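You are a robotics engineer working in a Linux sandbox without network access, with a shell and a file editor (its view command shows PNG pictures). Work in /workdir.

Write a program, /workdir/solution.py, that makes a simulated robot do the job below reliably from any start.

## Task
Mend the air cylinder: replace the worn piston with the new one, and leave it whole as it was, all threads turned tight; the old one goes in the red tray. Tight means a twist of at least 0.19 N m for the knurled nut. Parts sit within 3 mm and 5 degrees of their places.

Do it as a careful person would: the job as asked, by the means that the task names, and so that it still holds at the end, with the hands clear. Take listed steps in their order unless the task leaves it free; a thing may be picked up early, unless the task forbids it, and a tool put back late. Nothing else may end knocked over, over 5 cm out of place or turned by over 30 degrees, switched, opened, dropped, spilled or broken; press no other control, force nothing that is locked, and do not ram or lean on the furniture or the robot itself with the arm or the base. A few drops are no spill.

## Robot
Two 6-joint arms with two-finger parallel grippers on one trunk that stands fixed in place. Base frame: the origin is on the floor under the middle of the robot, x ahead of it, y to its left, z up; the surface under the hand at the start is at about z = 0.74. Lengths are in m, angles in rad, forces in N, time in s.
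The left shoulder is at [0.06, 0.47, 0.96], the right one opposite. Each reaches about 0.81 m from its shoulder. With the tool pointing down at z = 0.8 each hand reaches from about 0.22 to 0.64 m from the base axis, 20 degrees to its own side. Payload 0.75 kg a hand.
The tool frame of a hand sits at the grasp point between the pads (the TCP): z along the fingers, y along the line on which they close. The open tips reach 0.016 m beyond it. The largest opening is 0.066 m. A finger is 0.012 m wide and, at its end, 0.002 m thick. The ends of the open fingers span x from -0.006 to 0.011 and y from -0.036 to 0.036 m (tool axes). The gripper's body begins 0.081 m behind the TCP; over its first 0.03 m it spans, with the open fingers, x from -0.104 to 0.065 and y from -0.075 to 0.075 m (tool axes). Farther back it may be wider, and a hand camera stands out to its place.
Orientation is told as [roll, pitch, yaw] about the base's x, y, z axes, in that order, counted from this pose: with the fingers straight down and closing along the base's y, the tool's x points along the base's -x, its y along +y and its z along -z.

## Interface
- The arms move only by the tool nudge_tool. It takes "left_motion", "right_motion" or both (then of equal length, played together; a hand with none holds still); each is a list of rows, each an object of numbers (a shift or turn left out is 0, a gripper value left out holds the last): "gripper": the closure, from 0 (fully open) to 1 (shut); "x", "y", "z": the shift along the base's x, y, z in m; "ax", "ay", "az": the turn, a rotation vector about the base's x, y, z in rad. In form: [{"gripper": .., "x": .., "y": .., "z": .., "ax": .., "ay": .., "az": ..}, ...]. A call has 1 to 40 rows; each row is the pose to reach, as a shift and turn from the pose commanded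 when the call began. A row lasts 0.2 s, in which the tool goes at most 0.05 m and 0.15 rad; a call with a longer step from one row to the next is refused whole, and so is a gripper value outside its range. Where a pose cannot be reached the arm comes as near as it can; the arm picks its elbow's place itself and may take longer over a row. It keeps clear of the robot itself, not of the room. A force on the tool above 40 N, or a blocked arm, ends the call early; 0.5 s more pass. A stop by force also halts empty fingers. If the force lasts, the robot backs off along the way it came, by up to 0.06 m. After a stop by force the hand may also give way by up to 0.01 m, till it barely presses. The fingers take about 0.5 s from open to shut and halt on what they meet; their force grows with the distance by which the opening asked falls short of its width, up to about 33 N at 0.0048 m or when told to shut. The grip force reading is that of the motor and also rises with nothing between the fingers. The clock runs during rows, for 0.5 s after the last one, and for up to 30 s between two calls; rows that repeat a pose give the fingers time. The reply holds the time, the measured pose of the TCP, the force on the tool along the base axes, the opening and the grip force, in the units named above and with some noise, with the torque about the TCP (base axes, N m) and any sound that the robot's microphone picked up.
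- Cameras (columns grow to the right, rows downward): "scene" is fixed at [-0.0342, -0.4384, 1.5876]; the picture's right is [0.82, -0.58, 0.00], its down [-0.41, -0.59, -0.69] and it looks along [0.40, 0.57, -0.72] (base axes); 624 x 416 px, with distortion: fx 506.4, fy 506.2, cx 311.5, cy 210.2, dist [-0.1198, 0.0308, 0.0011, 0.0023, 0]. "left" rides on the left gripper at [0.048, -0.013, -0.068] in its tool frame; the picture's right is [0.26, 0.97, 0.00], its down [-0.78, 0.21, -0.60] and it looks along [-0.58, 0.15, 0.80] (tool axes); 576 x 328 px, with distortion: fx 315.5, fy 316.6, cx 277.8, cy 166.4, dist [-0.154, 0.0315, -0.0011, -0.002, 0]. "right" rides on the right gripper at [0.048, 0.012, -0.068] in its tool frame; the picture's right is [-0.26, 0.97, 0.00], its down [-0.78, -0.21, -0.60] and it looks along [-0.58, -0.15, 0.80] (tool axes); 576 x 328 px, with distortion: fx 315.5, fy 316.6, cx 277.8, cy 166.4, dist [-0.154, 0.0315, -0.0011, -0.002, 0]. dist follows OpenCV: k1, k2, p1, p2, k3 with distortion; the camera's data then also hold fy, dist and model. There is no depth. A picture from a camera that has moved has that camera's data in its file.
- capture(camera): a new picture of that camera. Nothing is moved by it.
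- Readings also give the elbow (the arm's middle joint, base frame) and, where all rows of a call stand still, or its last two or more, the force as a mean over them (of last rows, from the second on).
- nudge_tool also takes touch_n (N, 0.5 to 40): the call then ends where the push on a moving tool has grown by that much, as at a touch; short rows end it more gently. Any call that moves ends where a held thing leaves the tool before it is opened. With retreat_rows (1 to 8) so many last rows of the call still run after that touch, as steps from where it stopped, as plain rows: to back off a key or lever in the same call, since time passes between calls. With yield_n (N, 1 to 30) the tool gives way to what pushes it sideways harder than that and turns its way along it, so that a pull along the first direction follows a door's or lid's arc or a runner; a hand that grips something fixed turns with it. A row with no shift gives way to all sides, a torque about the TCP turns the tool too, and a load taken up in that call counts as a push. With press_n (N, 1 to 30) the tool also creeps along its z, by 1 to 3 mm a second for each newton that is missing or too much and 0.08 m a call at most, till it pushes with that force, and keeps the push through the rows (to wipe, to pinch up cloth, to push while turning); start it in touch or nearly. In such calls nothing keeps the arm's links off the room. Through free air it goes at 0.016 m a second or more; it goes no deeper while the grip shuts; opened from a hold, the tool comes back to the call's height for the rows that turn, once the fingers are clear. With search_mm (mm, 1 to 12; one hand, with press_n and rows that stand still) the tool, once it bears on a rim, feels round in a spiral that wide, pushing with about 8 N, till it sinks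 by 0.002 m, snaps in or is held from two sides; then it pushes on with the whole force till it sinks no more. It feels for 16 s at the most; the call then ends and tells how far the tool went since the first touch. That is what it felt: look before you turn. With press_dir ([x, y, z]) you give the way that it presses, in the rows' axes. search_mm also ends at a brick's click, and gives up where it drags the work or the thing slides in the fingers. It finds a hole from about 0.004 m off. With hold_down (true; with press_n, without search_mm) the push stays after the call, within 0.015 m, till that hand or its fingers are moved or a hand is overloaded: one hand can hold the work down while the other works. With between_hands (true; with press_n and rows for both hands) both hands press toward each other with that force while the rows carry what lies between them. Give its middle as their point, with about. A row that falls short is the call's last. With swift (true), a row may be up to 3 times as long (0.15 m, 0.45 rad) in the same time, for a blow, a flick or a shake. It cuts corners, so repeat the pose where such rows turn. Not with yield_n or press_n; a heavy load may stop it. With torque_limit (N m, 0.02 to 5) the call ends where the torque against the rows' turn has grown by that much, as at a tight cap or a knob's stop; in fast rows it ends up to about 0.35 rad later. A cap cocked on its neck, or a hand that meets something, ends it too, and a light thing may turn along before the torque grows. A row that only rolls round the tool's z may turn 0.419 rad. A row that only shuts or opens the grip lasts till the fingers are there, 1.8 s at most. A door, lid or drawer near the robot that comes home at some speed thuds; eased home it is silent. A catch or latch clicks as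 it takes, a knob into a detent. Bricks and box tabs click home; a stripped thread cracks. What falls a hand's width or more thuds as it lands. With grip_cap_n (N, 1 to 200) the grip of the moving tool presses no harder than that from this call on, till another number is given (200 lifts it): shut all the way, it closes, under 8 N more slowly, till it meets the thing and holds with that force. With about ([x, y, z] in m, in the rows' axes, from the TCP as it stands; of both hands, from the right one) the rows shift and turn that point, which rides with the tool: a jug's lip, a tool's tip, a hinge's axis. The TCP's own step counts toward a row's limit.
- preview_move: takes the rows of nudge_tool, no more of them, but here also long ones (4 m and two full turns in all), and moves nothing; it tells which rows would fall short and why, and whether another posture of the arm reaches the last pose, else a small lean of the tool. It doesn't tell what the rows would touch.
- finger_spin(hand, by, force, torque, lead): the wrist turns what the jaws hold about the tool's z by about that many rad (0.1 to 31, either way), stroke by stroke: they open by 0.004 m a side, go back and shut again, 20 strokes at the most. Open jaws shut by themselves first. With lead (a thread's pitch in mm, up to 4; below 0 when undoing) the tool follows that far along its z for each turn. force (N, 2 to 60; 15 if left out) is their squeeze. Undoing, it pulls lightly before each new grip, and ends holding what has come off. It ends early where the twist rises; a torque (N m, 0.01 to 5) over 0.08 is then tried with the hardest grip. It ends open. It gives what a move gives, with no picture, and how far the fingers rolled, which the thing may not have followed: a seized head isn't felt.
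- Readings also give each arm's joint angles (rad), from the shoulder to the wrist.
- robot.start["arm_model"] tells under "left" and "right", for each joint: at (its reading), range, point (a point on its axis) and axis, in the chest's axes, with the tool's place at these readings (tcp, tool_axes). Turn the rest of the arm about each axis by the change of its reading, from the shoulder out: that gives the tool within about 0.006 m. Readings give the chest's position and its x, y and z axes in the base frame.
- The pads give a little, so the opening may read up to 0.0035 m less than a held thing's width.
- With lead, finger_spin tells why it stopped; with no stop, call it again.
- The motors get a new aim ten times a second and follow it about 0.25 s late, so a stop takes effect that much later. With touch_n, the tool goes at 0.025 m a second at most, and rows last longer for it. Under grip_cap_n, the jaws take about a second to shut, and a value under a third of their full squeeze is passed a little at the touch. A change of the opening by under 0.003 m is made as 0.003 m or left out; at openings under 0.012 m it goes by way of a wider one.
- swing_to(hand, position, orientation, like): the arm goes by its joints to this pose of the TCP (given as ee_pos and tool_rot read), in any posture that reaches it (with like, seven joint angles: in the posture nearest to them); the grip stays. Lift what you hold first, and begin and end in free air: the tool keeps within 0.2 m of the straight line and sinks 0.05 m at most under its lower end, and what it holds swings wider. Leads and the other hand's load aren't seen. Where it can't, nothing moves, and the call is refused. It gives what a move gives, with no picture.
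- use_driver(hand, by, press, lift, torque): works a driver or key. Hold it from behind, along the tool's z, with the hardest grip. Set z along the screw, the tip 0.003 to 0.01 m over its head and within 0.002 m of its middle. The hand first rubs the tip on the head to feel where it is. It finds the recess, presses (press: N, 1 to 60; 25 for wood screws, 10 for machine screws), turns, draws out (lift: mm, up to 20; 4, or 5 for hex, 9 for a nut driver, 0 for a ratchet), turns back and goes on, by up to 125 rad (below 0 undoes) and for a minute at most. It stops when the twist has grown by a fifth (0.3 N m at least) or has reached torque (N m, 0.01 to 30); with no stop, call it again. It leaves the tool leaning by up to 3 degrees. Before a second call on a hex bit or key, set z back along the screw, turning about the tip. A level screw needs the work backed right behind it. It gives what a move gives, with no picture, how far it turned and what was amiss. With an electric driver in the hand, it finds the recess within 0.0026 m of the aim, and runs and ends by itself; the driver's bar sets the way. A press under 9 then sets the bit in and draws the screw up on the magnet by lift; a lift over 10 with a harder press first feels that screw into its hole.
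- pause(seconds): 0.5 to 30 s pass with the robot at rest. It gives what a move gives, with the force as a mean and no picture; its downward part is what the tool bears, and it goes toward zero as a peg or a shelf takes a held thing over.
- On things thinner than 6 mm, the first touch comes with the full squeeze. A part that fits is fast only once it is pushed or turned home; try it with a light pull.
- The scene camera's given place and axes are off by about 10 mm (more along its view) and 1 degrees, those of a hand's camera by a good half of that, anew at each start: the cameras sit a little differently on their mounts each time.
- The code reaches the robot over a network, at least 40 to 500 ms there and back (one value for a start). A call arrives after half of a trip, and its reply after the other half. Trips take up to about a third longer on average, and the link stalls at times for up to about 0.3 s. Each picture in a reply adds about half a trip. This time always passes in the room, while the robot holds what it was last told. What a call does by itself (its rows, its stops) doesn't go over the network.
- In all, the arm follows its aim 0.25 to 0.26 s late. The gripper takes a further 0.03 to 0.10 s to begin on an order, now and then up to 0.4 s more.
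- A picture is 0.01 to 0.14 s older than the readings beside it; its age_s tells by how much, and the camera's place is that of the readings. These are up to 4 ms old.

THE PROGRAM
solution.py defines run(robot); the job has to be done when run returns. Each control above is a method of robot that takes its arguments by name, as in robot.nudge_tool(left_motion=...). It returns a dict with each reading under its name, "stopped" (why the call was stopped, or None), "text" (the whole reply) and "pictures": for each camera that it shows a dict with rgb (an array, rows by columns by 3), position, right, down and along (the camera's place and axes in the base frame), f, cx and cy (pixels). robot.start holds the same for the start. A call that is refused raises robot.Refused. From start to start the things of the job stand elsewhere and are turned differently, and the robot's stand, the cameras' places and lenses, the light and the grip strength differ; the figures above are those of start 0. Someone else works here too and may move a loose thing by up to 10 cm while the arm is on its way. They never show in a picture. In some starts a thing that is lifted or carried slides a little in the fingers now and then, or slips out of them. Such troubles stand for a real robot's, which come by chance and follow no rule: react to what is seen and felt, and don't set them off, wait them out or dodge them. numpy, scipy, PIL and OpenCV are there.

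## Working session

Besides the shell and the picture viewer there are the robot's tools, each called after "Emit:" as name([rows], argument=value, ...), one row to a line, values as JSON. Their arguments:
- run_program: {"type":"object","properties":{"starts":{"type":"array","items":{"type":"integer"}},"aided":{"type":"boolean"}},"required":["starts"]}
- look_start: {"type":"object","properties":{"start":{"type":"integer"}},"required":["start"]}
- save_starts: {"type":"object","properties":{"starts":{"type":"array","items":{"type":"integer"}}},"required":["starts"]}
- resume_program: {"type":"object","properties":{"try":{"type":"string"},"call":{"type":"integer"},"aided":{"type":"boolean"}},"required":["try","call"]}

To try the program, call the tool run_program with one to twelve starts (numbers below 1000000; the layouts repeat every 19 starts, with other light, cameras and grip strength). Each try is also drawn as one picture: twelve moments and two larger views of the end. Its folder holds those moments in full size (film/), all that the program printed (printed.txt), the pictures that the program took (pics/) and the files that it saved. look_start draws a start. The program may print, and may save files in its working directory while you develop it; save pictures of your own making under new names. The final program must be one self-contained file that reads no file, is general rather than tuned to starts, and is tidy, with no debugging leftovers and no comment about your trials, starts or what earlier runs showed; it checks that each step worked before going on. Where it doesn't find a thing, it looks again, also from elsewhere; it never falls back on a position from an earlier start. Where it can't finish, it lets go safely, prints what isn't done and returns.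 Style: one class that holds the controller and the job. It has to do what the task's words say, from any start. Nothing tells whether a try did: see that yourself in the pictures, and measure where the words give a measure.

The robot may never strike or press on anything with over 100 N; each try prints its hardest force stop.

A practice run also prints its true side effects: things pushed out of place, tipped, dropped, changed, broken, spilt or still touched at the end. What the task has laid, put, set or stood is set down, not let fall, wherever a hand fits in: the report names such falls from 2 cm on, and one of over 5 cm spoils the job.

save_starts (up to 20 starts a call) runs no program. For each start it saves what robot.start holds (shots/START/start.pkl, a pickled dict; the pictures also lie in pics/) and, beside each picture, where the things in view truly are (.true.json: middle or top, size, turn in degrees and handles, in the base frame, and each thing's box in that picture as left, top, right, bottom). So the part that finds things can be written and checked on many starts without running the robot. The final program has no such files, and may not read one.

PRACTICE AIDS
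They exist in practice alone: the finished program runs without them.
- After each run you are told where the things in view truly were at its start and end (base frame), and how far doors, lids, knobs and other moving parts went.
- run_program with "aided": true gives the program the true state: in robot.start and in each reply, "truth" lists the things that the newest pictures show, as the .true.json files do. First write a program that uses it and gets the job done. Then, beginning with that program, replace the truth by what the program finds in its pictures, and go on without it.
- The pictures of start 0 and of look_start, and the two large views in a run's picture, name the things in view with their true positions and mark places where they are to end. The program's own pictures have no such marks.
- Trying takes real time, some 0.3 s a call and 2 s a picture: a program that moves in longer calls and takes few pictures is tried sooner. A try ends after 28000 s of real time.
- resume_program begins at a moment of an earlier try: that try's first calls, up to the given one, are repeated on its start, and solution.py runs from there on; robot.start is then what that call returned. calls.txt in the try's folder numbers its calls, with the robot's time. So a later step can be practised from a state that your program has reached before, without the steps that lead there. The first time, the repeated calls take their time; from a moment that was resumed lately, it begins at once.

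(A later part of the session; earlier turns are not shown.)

Emit:
run_program(starts=[152,153,154,156,158,160,161,163,164,165,168,170], aided=true)

```text
start 152: the program ran to its end; ended at 1405 s after 582 calls; force stops 2, the hardest at 52 N; side effects: none; picture: runs/037_start152/film.png
truly, at the start (base frame, m): new piston middle [0.231, 0.255, 0.802], turned -117.0 degrees; cylinder head middle [0.326, -0.01, 0.839], turned -90.0 degrees; knurled nut middle [0.288, 0.028, 0.846], turned -90.0 degrees; knurled nut middle [0.364, 0.028, 0.846], turned -90.0 degrees; knurled nut middle [0.288, -0.048, 0.846], turned -90.0 degrees; knurled nut middle [0.364, -0.048, 0.846], turned -90.0 degrees; worn piston middle [0.326, -0.01, 0.832], turned -90.0 degrees; red tray top [0.376, 0.187, 0.744], turned -95.0 degrees; red tray middle [0.376, 0.187, 0.755], turned -95.0 degrees; cylinder leaflet middle [0.635, -0.053, 0.873], turned -79.0 degrees; black plug middle [0.412, 0.365, 0.746], turned -90.0 degrees; black lead middle [0.288, 0.39, 0.743]; black plug middle [0.412, 0.415, 0.746], turned -90.0 degrees; black plug middle [0.412, 0.465, 0.746], turned -90.0 degrees; black lead middle [0.288, 0.49, 0.743]; black plug middle [0.412, 0.515, 0.746], turned -90.0 degrees
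truly, at the end (base frame, m): new piston middle [0.326, -0.01, 0.832], turned -126.0 degrees; cylinder head middle [0.327, -0.01, 0.839], turned -90.0 degrees; knurled nut middle [0.238, 0.016, 0.749], turned -100.0 degrees; knurled nut middle [0.364, 0.028, 0.847], turned 69.0 degrees; knurled nut middle [0.288, -0.048, 0.847], turned 71.0 degrees; knurled nut middle [0.423, -0.129, 0.749], turned -120.0 degrees; worn piston middle [0.379, 0.187, 0.806], turned -70.0 degrees; red tray top [0.376, 0.187, 0.744], turned -95.0 degrees; red tray middle [0.376, 0.187, 0.755], turned -95.0 degrees; black lead middle [0.288, 0.39, 0.743]; black lead middle [0.288, 0.49, 0.743]; black plug middle [0.412, 0.415, 0.746], turned -90.0 degrees; black plug middle [0.412, 0.465, 0.746], turned -90.0 degrees; black plug middle [0.412, 0.365, 0.746], turned -90.0 degrees; black plug middle [0.412, 0.515, 0.746], turned -90.0 degrees; black plug middle [0.412, 0.564, 0.746], turned -90.0 degrees
Stopped because there is no room to grip the nut. Not done: running on the nuts, tightening the nuts.

start 153: the program ran to its end; ended at 1899 s after 921 calls; force stops 0; side effects: none; picture: runs/037_start153/film.png
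truly, at the start (base frame, m): new piston middle [0.387, 0.104, 0.802], turned -128.0 degrees; cylinder head middle [0.476, -0.11, 0.839], turned -90.0 degrees; knurled nut middle [0.438, -0.072, 0.846], turned -90.0 degrees; knurled nut middle [0.514, -0.072, 0.846], turned -90.0 degrees; knurled nut middle [0.438, -0.148, 0.846], turned -90.0 degrees; knurled nut middle [0.514, -0.148, 0.846], turned -90.0 degrees; worn piston middle [0.476, -0.11, 0.832], turned -90.0 degrees; red tray top [0.547, 0.096, 0.744], turned -96.0 degrees; black lead middle [0.438, 0.29, 0.743]; red tray middle [0.547, 0.096, 0.755], turned -96.0 degrees; black plug middle [0.562, 0.265, 0.746], turned -90.0 degrees; black lead middle [0.438, 0.39, 0.743]; black plug middle [0.562, 0.315, 0.746], turned -90.0 degrees; black plug middle [0.562, 0.365, 0.746], turned -90.0 degrees; black plug middle [0.562, 0.415, 0.746], turned -90.0 degrees
truly, at the end (base frame, m): new piston middle [0.476, -0.11, 0.832], turned -150.0 degrees; cylinder head middle [0.475, -0.11, 0.839], turned -90.0 degrees; knurled nut middle [0.438, -0.072, 0.846], turned -110.0 degrees; knurled nut middle [0.514, -0.072, 0.846], turned 126.0 degrees; knurled nut middle [0.438, -0.148, 0.846], turned -115.0 degrees; knurled nut middle [0.514, -0.148, 0.846], turned -119.0 degrees; worn piston middle [0.552, 0.095, 0.806], turned -54.0 degrees; red tray top [0.547, 0.095, 0.744], turned -96.0 degrees; black lead middle [0.438, 0.39, 0.743]; black lead middle [0.438, 0.29, 0.743]; black plug middle [0.562, 0.415, 0.746], turned -90.0 degrees; black plug middle [0.562, 0.464, 0.746], turned -90.0 degrees; black plug middle [0.562, 0.365, 0.746], turned -90.0 degrees; black plug middle [0.562, 0.315, 0.746],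 turned -90.0 degrees; black plug middle [0.562, 0.265, 0.746], turned -90.0 degrees
The cylinder is mended.

start 154: the program ran to its end; ended at 1884 s after 796 calls; force stops 0; side effects: none; picture: runs/037_start154/film.png
truly, at the start (base frame, m): new piston middle [0.51, -0.178, 0.802], turned -157.0 degrees; cylinder head middle [0.376, -0.16, 0.839], turned -90.0 degrees; knurled nut middle [0.338, -0.122, 0.846], turned -90.0 degrees; knurled nut middle [0.414, -0.122, 0.846], turned -90.0 degrees; knurled nut middle [0.338, -0.198, 0.846], turned -90.0 degrees; knurled nut middle [0.414, -0.198, 0.846], turned -90.0 degrees; worn piston middle [0.376, -0.16, 0.832], turned -90.0 degrees; red tray top [0.381, 0.081, 0.744], turned -87.0 degrees; red tray middle [0.381, 0.081, 0.755], turned -87.0 degrees; black lead middle [0.338, 0.24, 0.743]; black plug middle [0.462, 0.215, 0.746], turned -90.0 degrees; black plug middle [0.462, 0.265, 0.746], turned -90.0 degrees; black plug middle [0.462, 0.315, 0.746], turned -90.0 degrees; black lead middle [0.338, 0.34, 0.743]; black plug middle [0.462, 0.365, 0.746], turned -90.0 degrees
truly, at the end (base frame, m): new piston middle [0.376, -0.16, 0.832], turned -148.0 degrees; cylinder head middle [0.377, -0.16, 0.839], turned -90.0 degrees; knurled nut middle [0.338, -0.122, 0.846], turned -132.0 degrees; knurled nut middle [0.414, -0.122, 0.846], turned -91.0 degrees; knurled nut middle [0.338, -0.198, 0.846], turned -144.0 degrees; knurled nut middle [0.414, -0.198, 0.846], turned -115.0 degrees; worn piston middle [0.383, 0.083, 0.806], turned -75.0 degrees; red tray top [0.381, 0.081, 0.744], turned -87.0 degrees; black lead middle [0.338, 0.34, 0.743]; black plug middle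 [0.462, 0.365, 0.746], turned -90.0 degrees; black plug middle [0.462, 0.315, 0.746], turned -90.0 degrees; black lead middle [0.338, 0.24, 0.743]; black plug middle [0.462, 0.265, 0.746], turned -90.0 degrees; black plug middle [0.462, 0.215, 0.746], turned -90.0 degrees; yellow lead middle [0.338, 0.74, 0.743]
The cylinder is mended.

start 156: the program ran to its end; ended at 1803 s after 829 calls; force stops 0; side effects: none; picture: runs/037_start156/film.png
truly, at the start (base frame, m): new piston middle [0.347, 0.23, 0.802], turned 67.0 degrees; cylinder head middle [0.426, 0.04, 0.839], turned -90.0 degrees; knurled nut middle [0.388, 0.078, 0.846], turned -90.0 degrees; knurled nut middle [0.464, 0.078, 0.846], turned -90.0 degrees; knurled nut middle [0.388, 0.002, 0.846], turned -90.0 degrees; knurled nut middle [0.464, 0.002, 0.846], turned -90.0 degrees; worn piston middle [0.426, 0.04, 0.832], turned -90.0 degrees; red tray top [0.505, 0.247, 0.744], turned -102.0 degrees; black lead middle [0.388, 0.44, 0.743]; red tray middle [0.505, 0.247, 0.755], turned -102.0 degrees; black plug middle [0.512, 0.415, 0.746], turned -90.0 degrees; black plug middle [0.512, 0.465, 0.746], turned -90.0 degrees; black lead middle [0.388, 0.54, 0.743]; black plug middle [0.512, 0.515, 0.746], turned -90.0 degrees; black plug middle [0.512, 0.565, 0.746], turned -90.0 degrees
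truly, at the end (base frame, m): new piston middle [0.426, 0.04, 0.832], turned 57.0 degrees; cylinder head middle [0.427, 0.04, 0.839], turned -90.0 degrees; knurled nut middle [0.388, 0.078, 0.846], turned -114.0 degrees; knurled nut middle [0.464, 0.078, 0.846], turned 11.0 degrees; knurled nut middle [0.464, 0.002, 0.846], turned -135.0 degrees; worn piston middle [0.508, 0.248, 0.806], turned -67.0 degrees; red tray top [0.505, 0.247, 0.744], turned -102.0 degrees; black lead middle [0.388, 0.44, 0.743]; black lead middle [0.388, 0.54, 0.743]; black plug middle [0.512, 0.465, 0.746], turned -90.0 degrees; black plug middle [0.512, 0.415, 0.746], turned -90.0 degrees; black plug middle [0.512, 0.515, 0.746], turned -90.0 degrees; black plug middle [0.512, 0.565, 0.746], turned -90.0 degrees; black plug middle [0.512, 0.614, 0.746], turned -90.0 degrees; red tray middle [0.505, 0.247, 0.755], turned -102.0 degrees
The cylinder is mended.

start 158: the program ran to its end; ended at 2939 s after 1174 calls; force stops 0; side effects: none; picture: runs/037_start158/film.png
truly, at the start (base frame, m): new piston middle [0.332, 0.175, 0.802], turned -71.0 degrees; cylinder head middle [0.426, -0.01, 0.839], turned -90.0 degrees; knurled nut middle [0.388, 0.028, 0.846], turned -90.0 degrees; knurled nut middle [0.464, 0.028, 0.846], turned -90.0 degrees; knurled nut middle [0.388, -0.048, 0.846], turned -90.0 degrees; knurled nut middle [0.464, -0.048, 0.846], turned -90.0 degrees; worn piston middle [0.426, -0.01, 0.832], turned -90.0 degrees; red tray top [0.489, 0.154, 0.744], turned -92.0 degrees; red tray middle [0.489, 0.154, 0.755], turned -92.0 degrees; black lead middle [0.388, 0.39, 0.743]; black plug middle [0.512, 0.365, 0.746], turned -90.0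 degrees; black plug middle [0.512, 0.415, 0.746], turned -90.0 degrees; black lead middle [0.388, 0.49, 0.743]; black plug middle [0.512, 0.465, 0.746], turned -90.0 degrees; cylinder leaflet middle [0.736, 0.0, 0.873], turned -73.0 degrees; black plug middle [0.512, 0.515, 0.746], turned -90.0 degrees
truly, at the end (base frame, m): new piston middle [0.426, -0.01, 0.832], turned -75.0 degrees; cylinder head middle [0.426, -0.01, 0.839], turned -89.0 degrees; knurled nut middle [0.436, 0.279, 0.749], turned -95.0 degrees; knurled nut middle [0.544, 0.062, 0.754], turned -135.0 degrees; knurled nut middle [0.388, -0.048, 0.847], turned 58.0 degrees; knurled nut middle [0.355, -0.127, 0.749], turned 114.0 degrees; worn piston middle [0.493, 0.153, 0.806], turned -74.0 degrees; red tray top [0.489, 0.154, 0.744], turned -92.0 degrees; black lead middle [0.388, 0.39, 0.743]; black plug middle [0.512, 0.365, 0.746], turned -90.0 degrees
Stopped because the nut is not to be found. Not done: running on the nuts, tightening the nuts.

start 160: the program ran to its end; ended at 1864 s after 845 calls; force stops 0; side effects: none; picture: runs/037_start160/film.png
truly, at the start (base frame, m): new piston middle [0.332, 0.173, 0.802], turned 116.0 degrees; cylinder head middle [0.426, -0.06, 0.839], turned -90.0 degrees; knurled nut middle [0.388, -0.022, 0.846], turned -90.0 degrees; knurled nut middle [0.464, -0.022, 0.846], turned -90.0 degrees; knurled nut middle [0.388, -0.098, 0.846], turned -90.0 degrees; knurled nut middle [0.464, -0.098, 0.846], turned -90.0 degrees; worn piston middle [0.426, -0.06, 0.832], turned -90.0 degrees; red tray top [0.495, 0.106, 0.744], turned -105.0 degrees; red tray middle [0.495, 0.106, 0.755], turned -105.0 degrees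; black lead middle [0.388, 0.34, 0.743]; cylinder leaflet middle [0.712, -0.068, 0.873], turned -86.0 degrees
truly, at the end (base frame, m): new piston middle [0.426, -0.06, 0.832], turned 89.0 degrees; cylinder head middle [0.427, -0.059, 0.839], turned -90.0 degrees; knurled nut middle [0.464, -0.022, 0.846], turned -125.0 degrees; knurled nut middle [0.464, -0.098, 0.846], turned -111.0 degrees; worn piston middle [0.497, 0.113, 0.806], turned -61.0 degrees; red tray top [0.495, 0.106, 0.744], turned -105.0 degrees; black lead middle [0.388, 0.44, 0.743]; black lead middle [0.388, 0.34, 0.743]; black plug middle [0.512, 0.415, 0.746], turned -90.0 degrees; black plug middle [0.512, 0.465, 0.746], turned -90.0 degrees; black plug middle [0.512, 0.365, 0.746], turned -90.0 degrees; black plug middle [0.512, 0.514, 0.746], turned -90.0 degrees; black plug middle [0.512, 0.315, 0.746], turned -90.0 degrees
The cylinder is mended.

start 161: the program ran to its end; ended at 2009 s after 960 calls; force stops 0; side effects: none; picture: runs/037_start161/film.png
truly, at the start (base frame, m): new piston middle [0.337, 0.173, 0.802], turned -174.0 degrees; cylinder head middle [0.426, -0.06, 0.839], turned -90.0 degrees; knurled nut middle [0.388, -0.022, 0.846], turned -90.0 degrees; knurled nut middle [0.464, -0.022, 0.846], turned -90.0 degrees; knurled nut middle [0.388, -0.098, 0.846], turned -90.0 degrees; knurled nut middle [0.464, -0.098, 0.846], turned -90.0 degrees; worn piston middle [0.426, -0.06, 0.832], turned -90.0 degrees; red tray top [0.495, 0.14, 0.744], turned -118.0 degrees; red tray middle [0.495, 0.14, 0.755], turned -118.0 degrees; black lead middle [0.388, 0.34, 0.743]; black plug middle [0.512, 0.315, 0.746], turned -90.0 degrees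; black plug middle [0.512, 0.365, 0.746], turned -90.0 degrees; black lead middle [0.388, 0.44, 0.743]; black plug middle [0.512, 0.465, 0.746], turned -90.0 degrees; black plug middle [0.512, 0.514, 0.746], turned -90.0 degrees
truly, at the end (base frame, m): new piston middle [0.426, -0.06, 0.832], turned 154.0 degrees; cylinder head middle [0.426, -0.059, 0.839], turned -90.0 degrees; knurled nut middle [0.464, -0.022, 0.846], turned 50.0 degrees; knurled nut middle [0.388, -0.098, 0.846], turned -132.0 degrees; knurled nut middle [0.464, -0.098, 0.846], turned -119.0 degrees; black lead middle [0.388, 0.44, 0.743]; black lead middle [0.388, 0.34, 0.743]; black plug middle [0.512, 0.415, 0.746], turned -90.0 degrees; black plug middle [0.512, 0.465, 0.746], turned -90.0 degrees; black plug middle [0.512, 0.365, 0.746], turned -90.0 degrees; black plug middle [0.512, 0.514, 0.746], turned -90.0 degrees; black plug middle [0.512, 0.315, 0.746], turned -90.0 degrees
The cylinder is mended.

start 163: the program ran to its end; ended at 1918 s after 805 calls; force stops 0; side effects: none; picture: runs/037_start163/film.png
truly, at the start (base frame, m): new piston middle [0.393, 0.075, 0.802], turned -86.0 degrees; cylinder head middle [0.476, -0.16, 0.839], turned -90.0 degrees; knurled nut middle [0.438, -0.122, 0.846], turned -90.0 degrees; knurled nut middle [0.514, -0.122, 0.846], turned -90.0 degrees; knurled nut middle [0.438, -0.198, 0.846], turned -90.0 degrees; knurled nut middle [0.514, -0.198, 0.846], turned -90.0 degrees; worn piston middle [0.476, -0.16, 0.832], turned -90.0 degrees; red tray top [0.564, -0.002, 0.744], turned -109.0 degrees; black lead middle [0.438, 0.24, 0.743]; red tray middle [0.564, -0.002, 0.755], turned -109.0 degrees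; black plug middle [0.562, 0.215, 0.746], turned -90.0 degrees; black lead middle [0.438, 0.34, 0.743]; black plug middle [0.562, 0.265, 0.746], turned -90.0 degrees; black plug middle [0.562, 0.315, 0.746], turned -90.0 degrees; black plug middle [0.562, 0.365, 0.746], turned -90.0 degrees
truly, at the end (base frame, m): new piston middle [0.476, -0.16, 0.832], turned -107.0 degrees; cylinder head middle [0.477, -0.16, 0.839], turned -90.0 degrees; knurled nut middle [0.438, -0.122, 0.846], turned -128.0 degrees; knurled nut middle [0.514, -0.122, 0.846], turned -152.0 degrees; knurled nut middle [0.438, -0.198, 0.846], turned -149.0 degrees; knurled nut middle [0.514, -0.198, 0.846], turned -3.0 degrees; worn piston middle [0.563, -0.001, 0.806], turned -84.0 degrees; red tray top [0.564, -0.002, 0.744], turned -109.0 degrees; black lead middle [0.438, 0.34, 0.743]; black lead middle [0.438, 0.24, 0.743]; black plug middle [0.562, 0.414, 0.746], turned -90.0 degrees; black plug middle [0.562, 0.365, 0.746], turned -90.0 degrees; black plug middle [0.562, 0.315, 0.746], turned -90.0 degrees; black plug middle [0.562, 0.265, 0.746], turned -90.0 degrees
The cylinder is mended.

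start 164: the program ran to its end; ended at 1662 s after 843 calls; force stops 0; side effects: none; picture: runs/037_start164/film.png
truly, at the start (base frame, m): new piston middle [0.39, 0.05, 0.802], turned -52.0 degrees; cylinder head middle [0.476, -0.11, 0.839], turned -90.0 degrees; knurled nut middle [0.438, -0.072, 0.846], turned -90.0 degrees; knurled nut middle [0.514, -0.072, 0.846], turned -90.0 degrees; knurled nut middle [0.438, -0.148, 0.846], turned -90.0 degrees; knurled nut middle [0.514, -0.148, 0.846], turned -90.0 degrees; worn piston middle [0.476, -0.11, 0.832], turned -90.0 degrees; red tray top [0.534, 0.056, 0.744], turned -89.0 degrees; black lead middle [0.438, 0.29, 0.743]; red tray middle [0.534, 0.056, 0.755], turned -89.0 degrees
truly, at the end (base frame, m): new piston middle [0.476, -0.11, 0.832], turned -79.0 degrees; cylinder head middle [0.476, -0.109, 0.839], turned -90.0 degrees; knurled nut middle [0.438, -0.072, 0.846], turned -125.0 degrees; knurled nut middle [0.514, -0.072, 0.846], turned -115.0 degrees; knurled nut middle [0.438, -0.148, 0.846], turned -30.0 degrees; knurled nut middle [0.514, -0.148, 0.846], turned -121.0 degrees; worn piston middle [0.535, 0.062, 0.806], turned -82.0 degrees; red tray top [0.534, 0.056, 0.744], turned -89.0 degrees; black lead middle [0.438, 0.39, 0.743]; black lead middle [0.438, 0.29, 0.743]; black plug middle [0.562, 0.464, 0.746], turned -90.0 degrees; black plug middle [0.562, 0.415, 0.746], turned -90.0 degrees; black plug middle [0.562, 0.365, 0.746], turned -90.0 degrees; black plug middle [0.562, 0.315, 0.746], turned -90.0 degrees; black plug middle [0.562, 0.265, 0.746], turned -90.0 degrees
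The cylinder is mended.

start 165: the program ran to its end; ended at 1892 s after 917 calls; force stops 0; side effects: none; picture: runs/037_start165/film.png
truly, at the start (base frame, m): new piston middle [0.336, 0.075, 0.802], turned 49.0 degrees; cylinder head middle [0.426, -0.11, 0.839], turned -90.0 degrees; knurled nut middle [0.388, -0.072, 0.846], turned -90.0 degrees; knurled nut middle [0.464, -0.072, 0.846], turned -90.0 degrees; knurled nut middle [0.388, -0.148, 0.846], turned -90.0 degrees; knurled nut middle [0.464, -0.148, 0.846], turned -90.0 degrees; worn piston middle [0.426, -0.11, 0.832], turned -90.0 degrees; red tray top [0.504, 0.082, 0.744], turned -96.0 degrees; red tray middle [0.504, 0.082, 0.755], turned -96.0 degrees; black lead middle [0.388, 0.29, 0.743]; black plug middle [0.512, 0.265, 0.746], turned -90.0 degrees; black plug middle [0.512, 0.315, 0.746], turned -90.0 degrees; black lead middle [0.388, 0.39, 0.743]; black plug middle [0.512, 0.365, 0.746], turned -90.0 degrees; black plug middle [0.512, 0.415, 0.746], turned -90.0 degrees
truly, at the end (base frame, m): new piston middle [0.426, -0.11, 0.832], turned 25.0 degrees; cylinder head middle [0.426, -0.11, 0.839], turned -90.0 degrees; knurled nut middle [0.388, -0.072, 0.846], turned 12.0 degrees; knurled nut middle [0.464, -0.072, 0.846], turned -99.0 degrees; knurled nut middle [0.388, -0.148, 0.846], turned -141.0 degrees; knurled nut middle [0.464, -0.148, 0.846], turned -47.0 degrees; worn piston middle [0.509, 0.083, 0.806], turned -84.0 degrees; red tray top [0.504, 0.082, 0.744], turned -96.0 degrees; black lead middle [0.388, 0.39, 0.743]; black lead middle [0.388, 0.29, 0.743]; black plug middle [0.512, 0.464, 0.746], turned -90.0 degrees; black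 plug middle [0.512, 0.415, 0.746], turned -90.0 degrees; black plug middle [0.512, 0.365, 0.746], turned -90.0 degrees; black plug middle [0.512, 0.315, 0.746], turned -90.0 degrees; black plug middle [0.512, 0.265, 0.746], turned -90.0 degrees
The cylinder is mended.

start 168: the program ran to its end; ended at 1983 s after 842 calls; force stops 0; side effects: none; picture: runs/037_start168/film.png
truly, at the start (base frame, m): new piston middle [0.346, 0.168, 0.802], turned 25.0 degrees; cylinder head middle [0.426, -0.01, 0.839], turned -90.0 degrees; knurled nut middle [0.388, 0.028, 0.846], turned -90.0 degrees; knurled nut middle [0.464, 0.028, 0.846], turned -90.0 degrees; knurled nut middle [0.388, -0.048, 0.846], turned -90.0 degrees; knurled nut middle [0.464, -0.048, 0.846], turned -90.0 degrees; worn piston middle [0.426, -0.01, 0.832], turned -90.0 degrees; red tray top [0.506, 0.171, 0.744], turned -97.0 degrees; red tray middle [0.506, 0.171, 0.755], turned -97.0 degrees; black lead middle [0.388, 0.39, 0.743]; cylinder leaflet middle [0.749, -0.062, 0.873], turned -97.0 degrees
truly, at the end (base frame, m): new piston middle [0.426, -0.01, 0.832], turned 20.0 degrees; cylinder head middle [0.426, -0.01, 0.839], turned -89.0 degrees; knurled nut middle [0.388, 0.028, 0.846], turned -118.0 degrees; knurled nut middle [0.464, 0.028, 0.846], turned -111.0 degrees; knurled nut middle [0.388, -0.048, 0.846], turned -129.0 degrees; knurled nut middle [0.464, -0.048, 0.846], turned 4.0 degrees; worn piston middle [0.51, 0.17, 0.806], turned -71.0 degrees; red tray top [0.506, 0.171, 0.744], turned -97.0 degrees; black lead middle [0.388, 0.49, 0.743]; black lead middle [0.388, 0.39, 0.743]; black plug middle [0.512, 0.465, 0.746], turned -90.0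 degrees; black plug middle [0.512, 0.415, 0.746], turned -90.0 degrees; black plug middle [0.512, 0.515, 0.746], turned -90.0 degrees; black plug middle [0.512, 0.365, 0.746], turned -90.0 degrees; black plug middle [0.512, 0.564, 0.746], turned -90.0 degrees
The cylinder is mended.

start 170: the program ran to its end; ended at 1774 s after 832 calls; force stops 0; side effects: none; picture: runs/037_start170/film.png
truly, at the start (base frame, m): new piston middle [0.573, -0.095, 0.802], turned 171.0 degrees; cylinder head middle [0.426, -0.06, 0.839], turned -90.0 degrees; knurled nut middle [0.388, -0.022, 0.846], turned -90.0 degrees; knurled nut middle [0.464, -0.022, 0.846], turned -90.0 degrees; knurled nut middle [0.388, -0.098, 0.846], turned -90.0 degrees; knurled nut middle [0.464, -0.098, 0.846], turned -90.0 degrees; worn piston middle [0.426, -0.06, 0.832], turned -90.0 degrees; red tray top [0.529, 0.162, 0.744], turned -92.0 degrees; red tray middle [0.529, 0.162, 0.755], turned -92.0 degrees; black lead middle [0.388, 0.34, 0.743]; black plug middle [0.512, 0.315, 0.746], turned -90.0 degrees; black lead middle [0.388, 0.44, 0.743]
truly, at the end (base frame, m): new piston middle [0.426, -0.06, 0.832], turned 176.0 degrees; cylinder head middle [0.427, -0.059, 0.839], turned -90.0 degrees; knurled nut middle [0.388, -0.022, 0.846], turned -134.0 degrees; knurled nut middle [0.464, -0.022, 0.846], turned -106.0 degrees; knurled nut middle [0.388, -0.098, 0.846], turned -141.0 degrees; knurled nut middle [0.464, -0.098, 0.846], turned -114.0 degrees; worn piston middle [0.533, 0.162, 0.806], turned -56.0 degrees; red tray top [0.529, 0.162, 0.744], turned -92.0 degrees; black lead middle [0.388, 0.44, 0.743]; black lead middle [0.388, 0.34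, 0.743]; black plug middle [0.512, 0.465, 0.746], turned -90.0 degrees; black plug middle [0.512, 0.415, 0.746], turned -90.0 degrees; black plug middle [0.512, 0.514, 0.746], turned -90.0 degrees; black plug middle [0.512, 0.365, 0.746], turned -90.0 degrees; black plug middle [0.512, 0.315, 0.746], turned -90.0 degrees
The cylinder is mended.
```

```bash
cd /workdir; grep -c "^!! REC" runs/037_*/dev.log | sed 's/runs.037_start//; s/.dev.log//' | tr '\n' ' '; echo; grep "^!!" runs/037_start152/dev.log | sed 's/ \+/ /g' | cut -c1-170 | uniq -c | head -20; n=$(grep -n "^!! REC" runs/037_start152/dev.log | head -1 | cut -d: -f1); sed -n "$((n-8)),$((n+26))p" runs/037_start152/dev.log | sed 's/ \+/ /g; s/\[(.*)\] //; s/| lag[^|]*//' | cut -c1-150
```

```text
152:12 153:2 154:1 156:0 158:10 160:0 161:0 163:0 164:0 165:6 168:0 170:0 
      1 !! #470 t=1106.3 nudge_tool | heard: thud / stopped in row 17 (right hand): the held thing left the tool; the commanded pose is now the measured one
      1 !! RECOVER the nut slipped out of the fingers | persist attempt run_on travel cross move follow follow send
      1 !! #490 t=1164.1 nudge_tool | stopped in row 7 (left hand): the force on the tool passed its limit at 46 N (the readings are from after the stop) (hand on the robot's bod
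      1 !! RECOVER the left arm was held up | persist attempt pick move follow follow
      3 !! RECOVER there is no room to grip the nut | persist attempt pick
      1 !! #528 t=1267.1 nudge_tool | stopped in row 7 (left hand): the force on the tool passed its limit at 52 N (the readings are from after the stop) (hand on the robot's bod
      1 !! RECOVER the left arm was held up | persist attempt pick move follow follow
      6 !! RECOVER there is no room to grip the nut | persist attempt pick
      1 !! ABORT there is no room to grip the nut
 #455 sight left True 0.94 93 -0.2 0.4 0.1 -2.3 3.1 2.8
 #455 near nut [37.9 37.6 0.7] err [-0.1 -0.4 0.2] tilt 0.1/0
 #455 located nut left lean 0.00 [38.3 37.7 0.6]
 #463 near nut [ 46.2 -139.9 -97.5] err [-0.8 -0.9 0. ] tilt 0.0/0
 #463 located nut right lean 0.00 home
 #466 r rise 0.030 pos -0.4 0.5 29.5 | tilt 0.00 q7 0.02 | F -0.3 0.2 -0.8 Mz 0.0 | open 0.0234 32.0
 #467 grip nut 0.66 40 19 contact [ 2.2 -0.2 6.8] axis [ 0.011 -0.004] at [ 47.5 -140.3 -67.2] err [-0.5 -1.5 1.3] tilt 0.8/0 F [-0.3, 0.2, -0.8]
!! #470 t=1106.3 nudge_tool | heard: thud / stopped in row 17 (right hand): the held thing left the tool; the commanded pose is now the measured one
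!! RECOVER the nut slipped out of the fingers | persist attempt run_on travel cross move follow follow send
 #480 near nut [-90. 24.2 -97.5] err [-2. -1.8 0. ] tilt 0.1/0
 #485 near nut [-88.4 26.3 -97.6] err [-0.5 0.4 -0.1] tilt 0.2/0
 #485 located nut left lean 0.00 [-90. 24.2 -97.5]
!! #490 t=1164.1 nudge_tool | stopped in row 7 (left hand): the force on the tool passed its limit at 46 N (the readings are from after the stop) (han
!! RECOVER the left arm was held up | persist attempt pick move follow follow
 #498 near nut [-89.7 24.5 -97.1] err [-1.7 -1.5 0.4] tilt 0.2/0
 #498 located nut left lean 0.00 [-88.4 26.3 -97.6]
!! RECOVER there is no room to grip the nut | persist attempt pick
 #508 near nut [-87.9 25.5 -98.4] err [ 0.1 -0.5 -0.9] tilt 0.1/0
 #508 located nut right lean 0.00 [-89.7 24.5 -97.1]
!! RECOVER there is no room to grip the nut | persist attempt pick
 #513 near nut [-87.5 25.7 -98.4] err [ 0.5 -0.3 -0.9] tilt 0.1/0
 #513 located nut right lean 0.00 [-87.9 25.5 -98.4]
!! RECOVER there is no room to grip the nut | persist attempt pick
 #524 near nut [-88.4 26.3 -97.7] err [-0.4 0.3 -0.2] tilt 0.1/0
 #524 located nut left lean 0.00 [-87.5 25.7 -98.4]
!! #528 t=1267.1 nudge_tool | stopped in row 7 (left hand): the force on the tool passed its limit at 52 N (the readings are from after the stop) (han
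!! RECOVER the left arm was held up | persist attempt pick move follow follow
 #536 near nut [-90. 24.5 -97.4] err [-1.9 -1.5 0.1] tilt 0.2/0
 #536 located nut left lean 0.00 [-88.4 26.3 -97.7]
!! RECOVER there is no room to grip the nut | persist attempt pick
 #547 near nut [-87.3 25.7 -98.5] err [ 0.7 -0.3 -1. ] tilt 0.1/0
 #547 located nut right lean 0.00 [-90. 24.5 -97.4]
!! RECOVER there is no room to grip the nut | persist attempt pick
 #552 near nut [-87.8 25.7 -98.4] err [ 0.2 -0.3 -0.9] tilt 0.0/0
 #552 located nut right lean 0.00 [-87.3 25.7 -98.5]
```

```bash
cd /workdir; grep "^!!" runs/037_start158/dev.log | sed 's/ \+/ /g' | cut -c1-170 | uniq -c | head -14; n=$(grep -n "^!! REC" runs/037_start158/dev.log | head -1 | cut -d: -f1); sed -n "$((n-4)),$((n+45))p" runs/037_start158/dev.log | grep -v "scan .* None" | sed 's/ \+/ /g; s/\[(.*)\] //; s/| lag[^|]*//' | cut -c1-130
```

```text
      1 !! #457 t=1164.7 nudge_tool | heard: thud
      1 !! #460 t=1172.3 nudge_tool | stopped in row 4 (left hand): the torque grew by the amount asked; the commanded pose is now the measured one
      1 !! RECOVER the fingers came off a nut | persist attempt run_on stroke stroke
      4 !! RECOVER the nut is not to be found | persist attempt locate locate
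      1 !! #927 t=2333.9 nudge_tool | left hand out of reach, approached as far as the arm can: row 18 (row 18: the arm can't take that pose from this posture; short by 0.021 m a
      1 !! RECOVER the left arm was held up | persist attempt locate locate travel cross move follow follow
      1 !! #972 t=2433.9 nudge_tool | left hand out of reach, approached as far as the arm can: row 18 (row 18: the arm can't take that pose from this posture; short by 0.021 m a
      1 !! RECOVER the left arm was held up | persist attempt locate locate travel cross move follow follow
      2 !! RECOVER the nut is not to be found | persist attempt locate locate
      1 !! RECOVER the nut is not to be found | run g fit_nuts fit bring persist
 #456 l stroke 2.9 h=6.3 pos -0.2 -3.1 30.7 | tilt 0.05 q7 2.89 | F -3.7 4.1 1.4 Mz -0.03 | open 0.0237 33.3
!! #457 t=1164.7 nudge_tool | heard: thud
!! #460 t=1172.3 nudge_tool | stopped in row 4 (left hand): the torque grew by the amount asked; the commanded pose is now the mea
 #461 l stroke 2.9 h=6.3 pos -0.3 0.4 24.1 | tilt 0.03 q7 -2.69 | F 1.8 -1.5 -0.8 Mz 0.04 | open 0.007 33.0
!! RECOVER the fingers came off a nut | persist attempt run_on stroke stroke
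 #469 sight left False 0.84 58 -0.2 0.7 -0.5 2.0 1.6 1.4
 #469 near nut None NONE err [76.1 75.9 5.8] tilt 0.0/0
 #469 scan left nut [] [116.3 74.6 -98. ] err [-1.7 2.6 -5.5] tilt 0.0/135
 #473 near nut None NONE err [-1.7 2.6 -5.5] tilt 0.0/135
 #479 scan scene nut [] [132.3 69.6 -98. ] err [14.3 -2.4 -5.5] tilt 0.0/135
 #482 near nut None NONE err [14.3 -2.4 -5.5] tilt 0.0/135
 #482 scan right nut [] [112.3 58.4 -98. ] err [ -5.7 -13.6 -5.5] tilt 0.0/135
 #484 near nut [124.8 72.4 -92.5] err [ 0.3 1.4 -3.1] tilt 50.7/135
 #486 near nut None NONE err [ 0.3 1.4 -3.1] tilt 50.7/135
 #490 scan left nut [] [124.8 229.6 -98. ] err [114.8 -59.4 -0.5] tilt 0.0/0
 #493 near nut None NONE err [114.8 -59.4 -0.5] tilt 0.0/0
 #503 scan left nut [] [ 34.8 79.6 -98. ] err [-83.2 7.6 -5.5] tilt 0.0/135
 #506 sight left True 0.80 145 -0.2 -0.7 0.0 -1.5 2.4 0.4
 #506 near nut None NONE err [-83.2 7.6 -5.5] tilt 0.0/135
 #513 scan right nut [] [47.3 4.6 0. ] err [85.3 42.6 -0.5] tilt 0.0/0
 #519 sight left False 0.77 57 0.2 -0.4 -0.2 0.0 -1.6 2.4
 #519 near nut None NONE err [85.3 42.6 -0.5] tilt 0.0/0
 #525 scan right nut [] [119.8 89.6 -98. ] err [ 1.8 17.6 -5.5] tilt 0.0/135
 #531 near nut [112. 81. -91.7] err [-2.9 3.4 -2. ] tilt 48.2/135
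 #536 near nut None NONE err [-2.9 3.4 -2. ] tilt 48.2/135
 #543 scan right nut [] [47.3 24.6 0. ] err [85.3 62.6 -0.5] tilt 0.0/0
 #549 sight left False 0.24 15 -0.6 0.3 -0.8 0.4 -0.2 0.1
 #549 near nut None NONE err [85.3 62.6 -0.5] tilt 0.0/0
 #551 scan scene nut [] [172.3 225.1 -98. ] err [ 54.3 153.1 -5.5] tilt 0.0/135
 #555 near nut None NONE err [ 54.3 153.1 -5.5] tilt 0.0/135
 #555 scan right nut [] [111.3 57.6 -98. ] err [ -6.7 -14.4 -5.5] tilt 0.0/135
!! RECOVER the nut is not to be found | persist attempt locate locate
 #562 near nut None NONE err [-2.9 3.4 -2. ] tilt 48.2/135
 #562 scan left nut [] [118.3 67.6 -98. ] err [ 0.3 -4.4 -5.5] tilt 0.0/135
 #564 near nut None NONE err [ 0.3 -4.4 -5.5] tilt 0.0/135
 #568 scan left nut [] [117.3 229.6 -98. ] err [107.3 -59.4 -0.5] tilt 0.0/0
 #572 near nut None NONE err [107.3 -59.4 -0.5] tilt 0.0/0
```

```bash
cd /workdir; wc -l src/*.py; ls dev; ls runs | tail -15
```

```text
   248 src/a_geom.py
   431 src/b_vision.py
   112 src/c_parts.py
   390 src/d_ctrl.py
   798 src/e_job.py
  1979 total
an1.py
an10.py
an11.py
an12.py
an13.py
an2.py
an3.py
an4.py
an5.py
an6.py
an7.py
an8.py
an9.py
body.pkl
build.sh
crop.py
drop.py
e10.py
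e11.py
e12.py
e13.py
e14.py
e2.py
e3.py
e4.py
e5.py
e6.py
e7.py
e8.py
e9.py
ed.py
full.py
gripcases.py
gt.py
hooks.py
hull.py
kin.py
lib.py
map.py
mock.py
mont.py
moved.py
part.py
src_v0
src_v1
src_v2
src_v3
src_v4
src_v5
src_v6
src_v7
src_v8
src_v9
t1.py
t2.py
t3.py
t4.py
t5.py
t_fing.py
t_geo.py
t_geo2.py
t_geo3.py
t_nut.py
t_scan.py
tight.py
topple.py
vis.py
x25.py
x30.py
x31.py
036_start17
036_start3
036_start7
037_start152
037_start153
037_start154
037_start156
037_start158
037_start160
037_start161
037_start163
037_start164
037_start165
037_start168
037_start170
```

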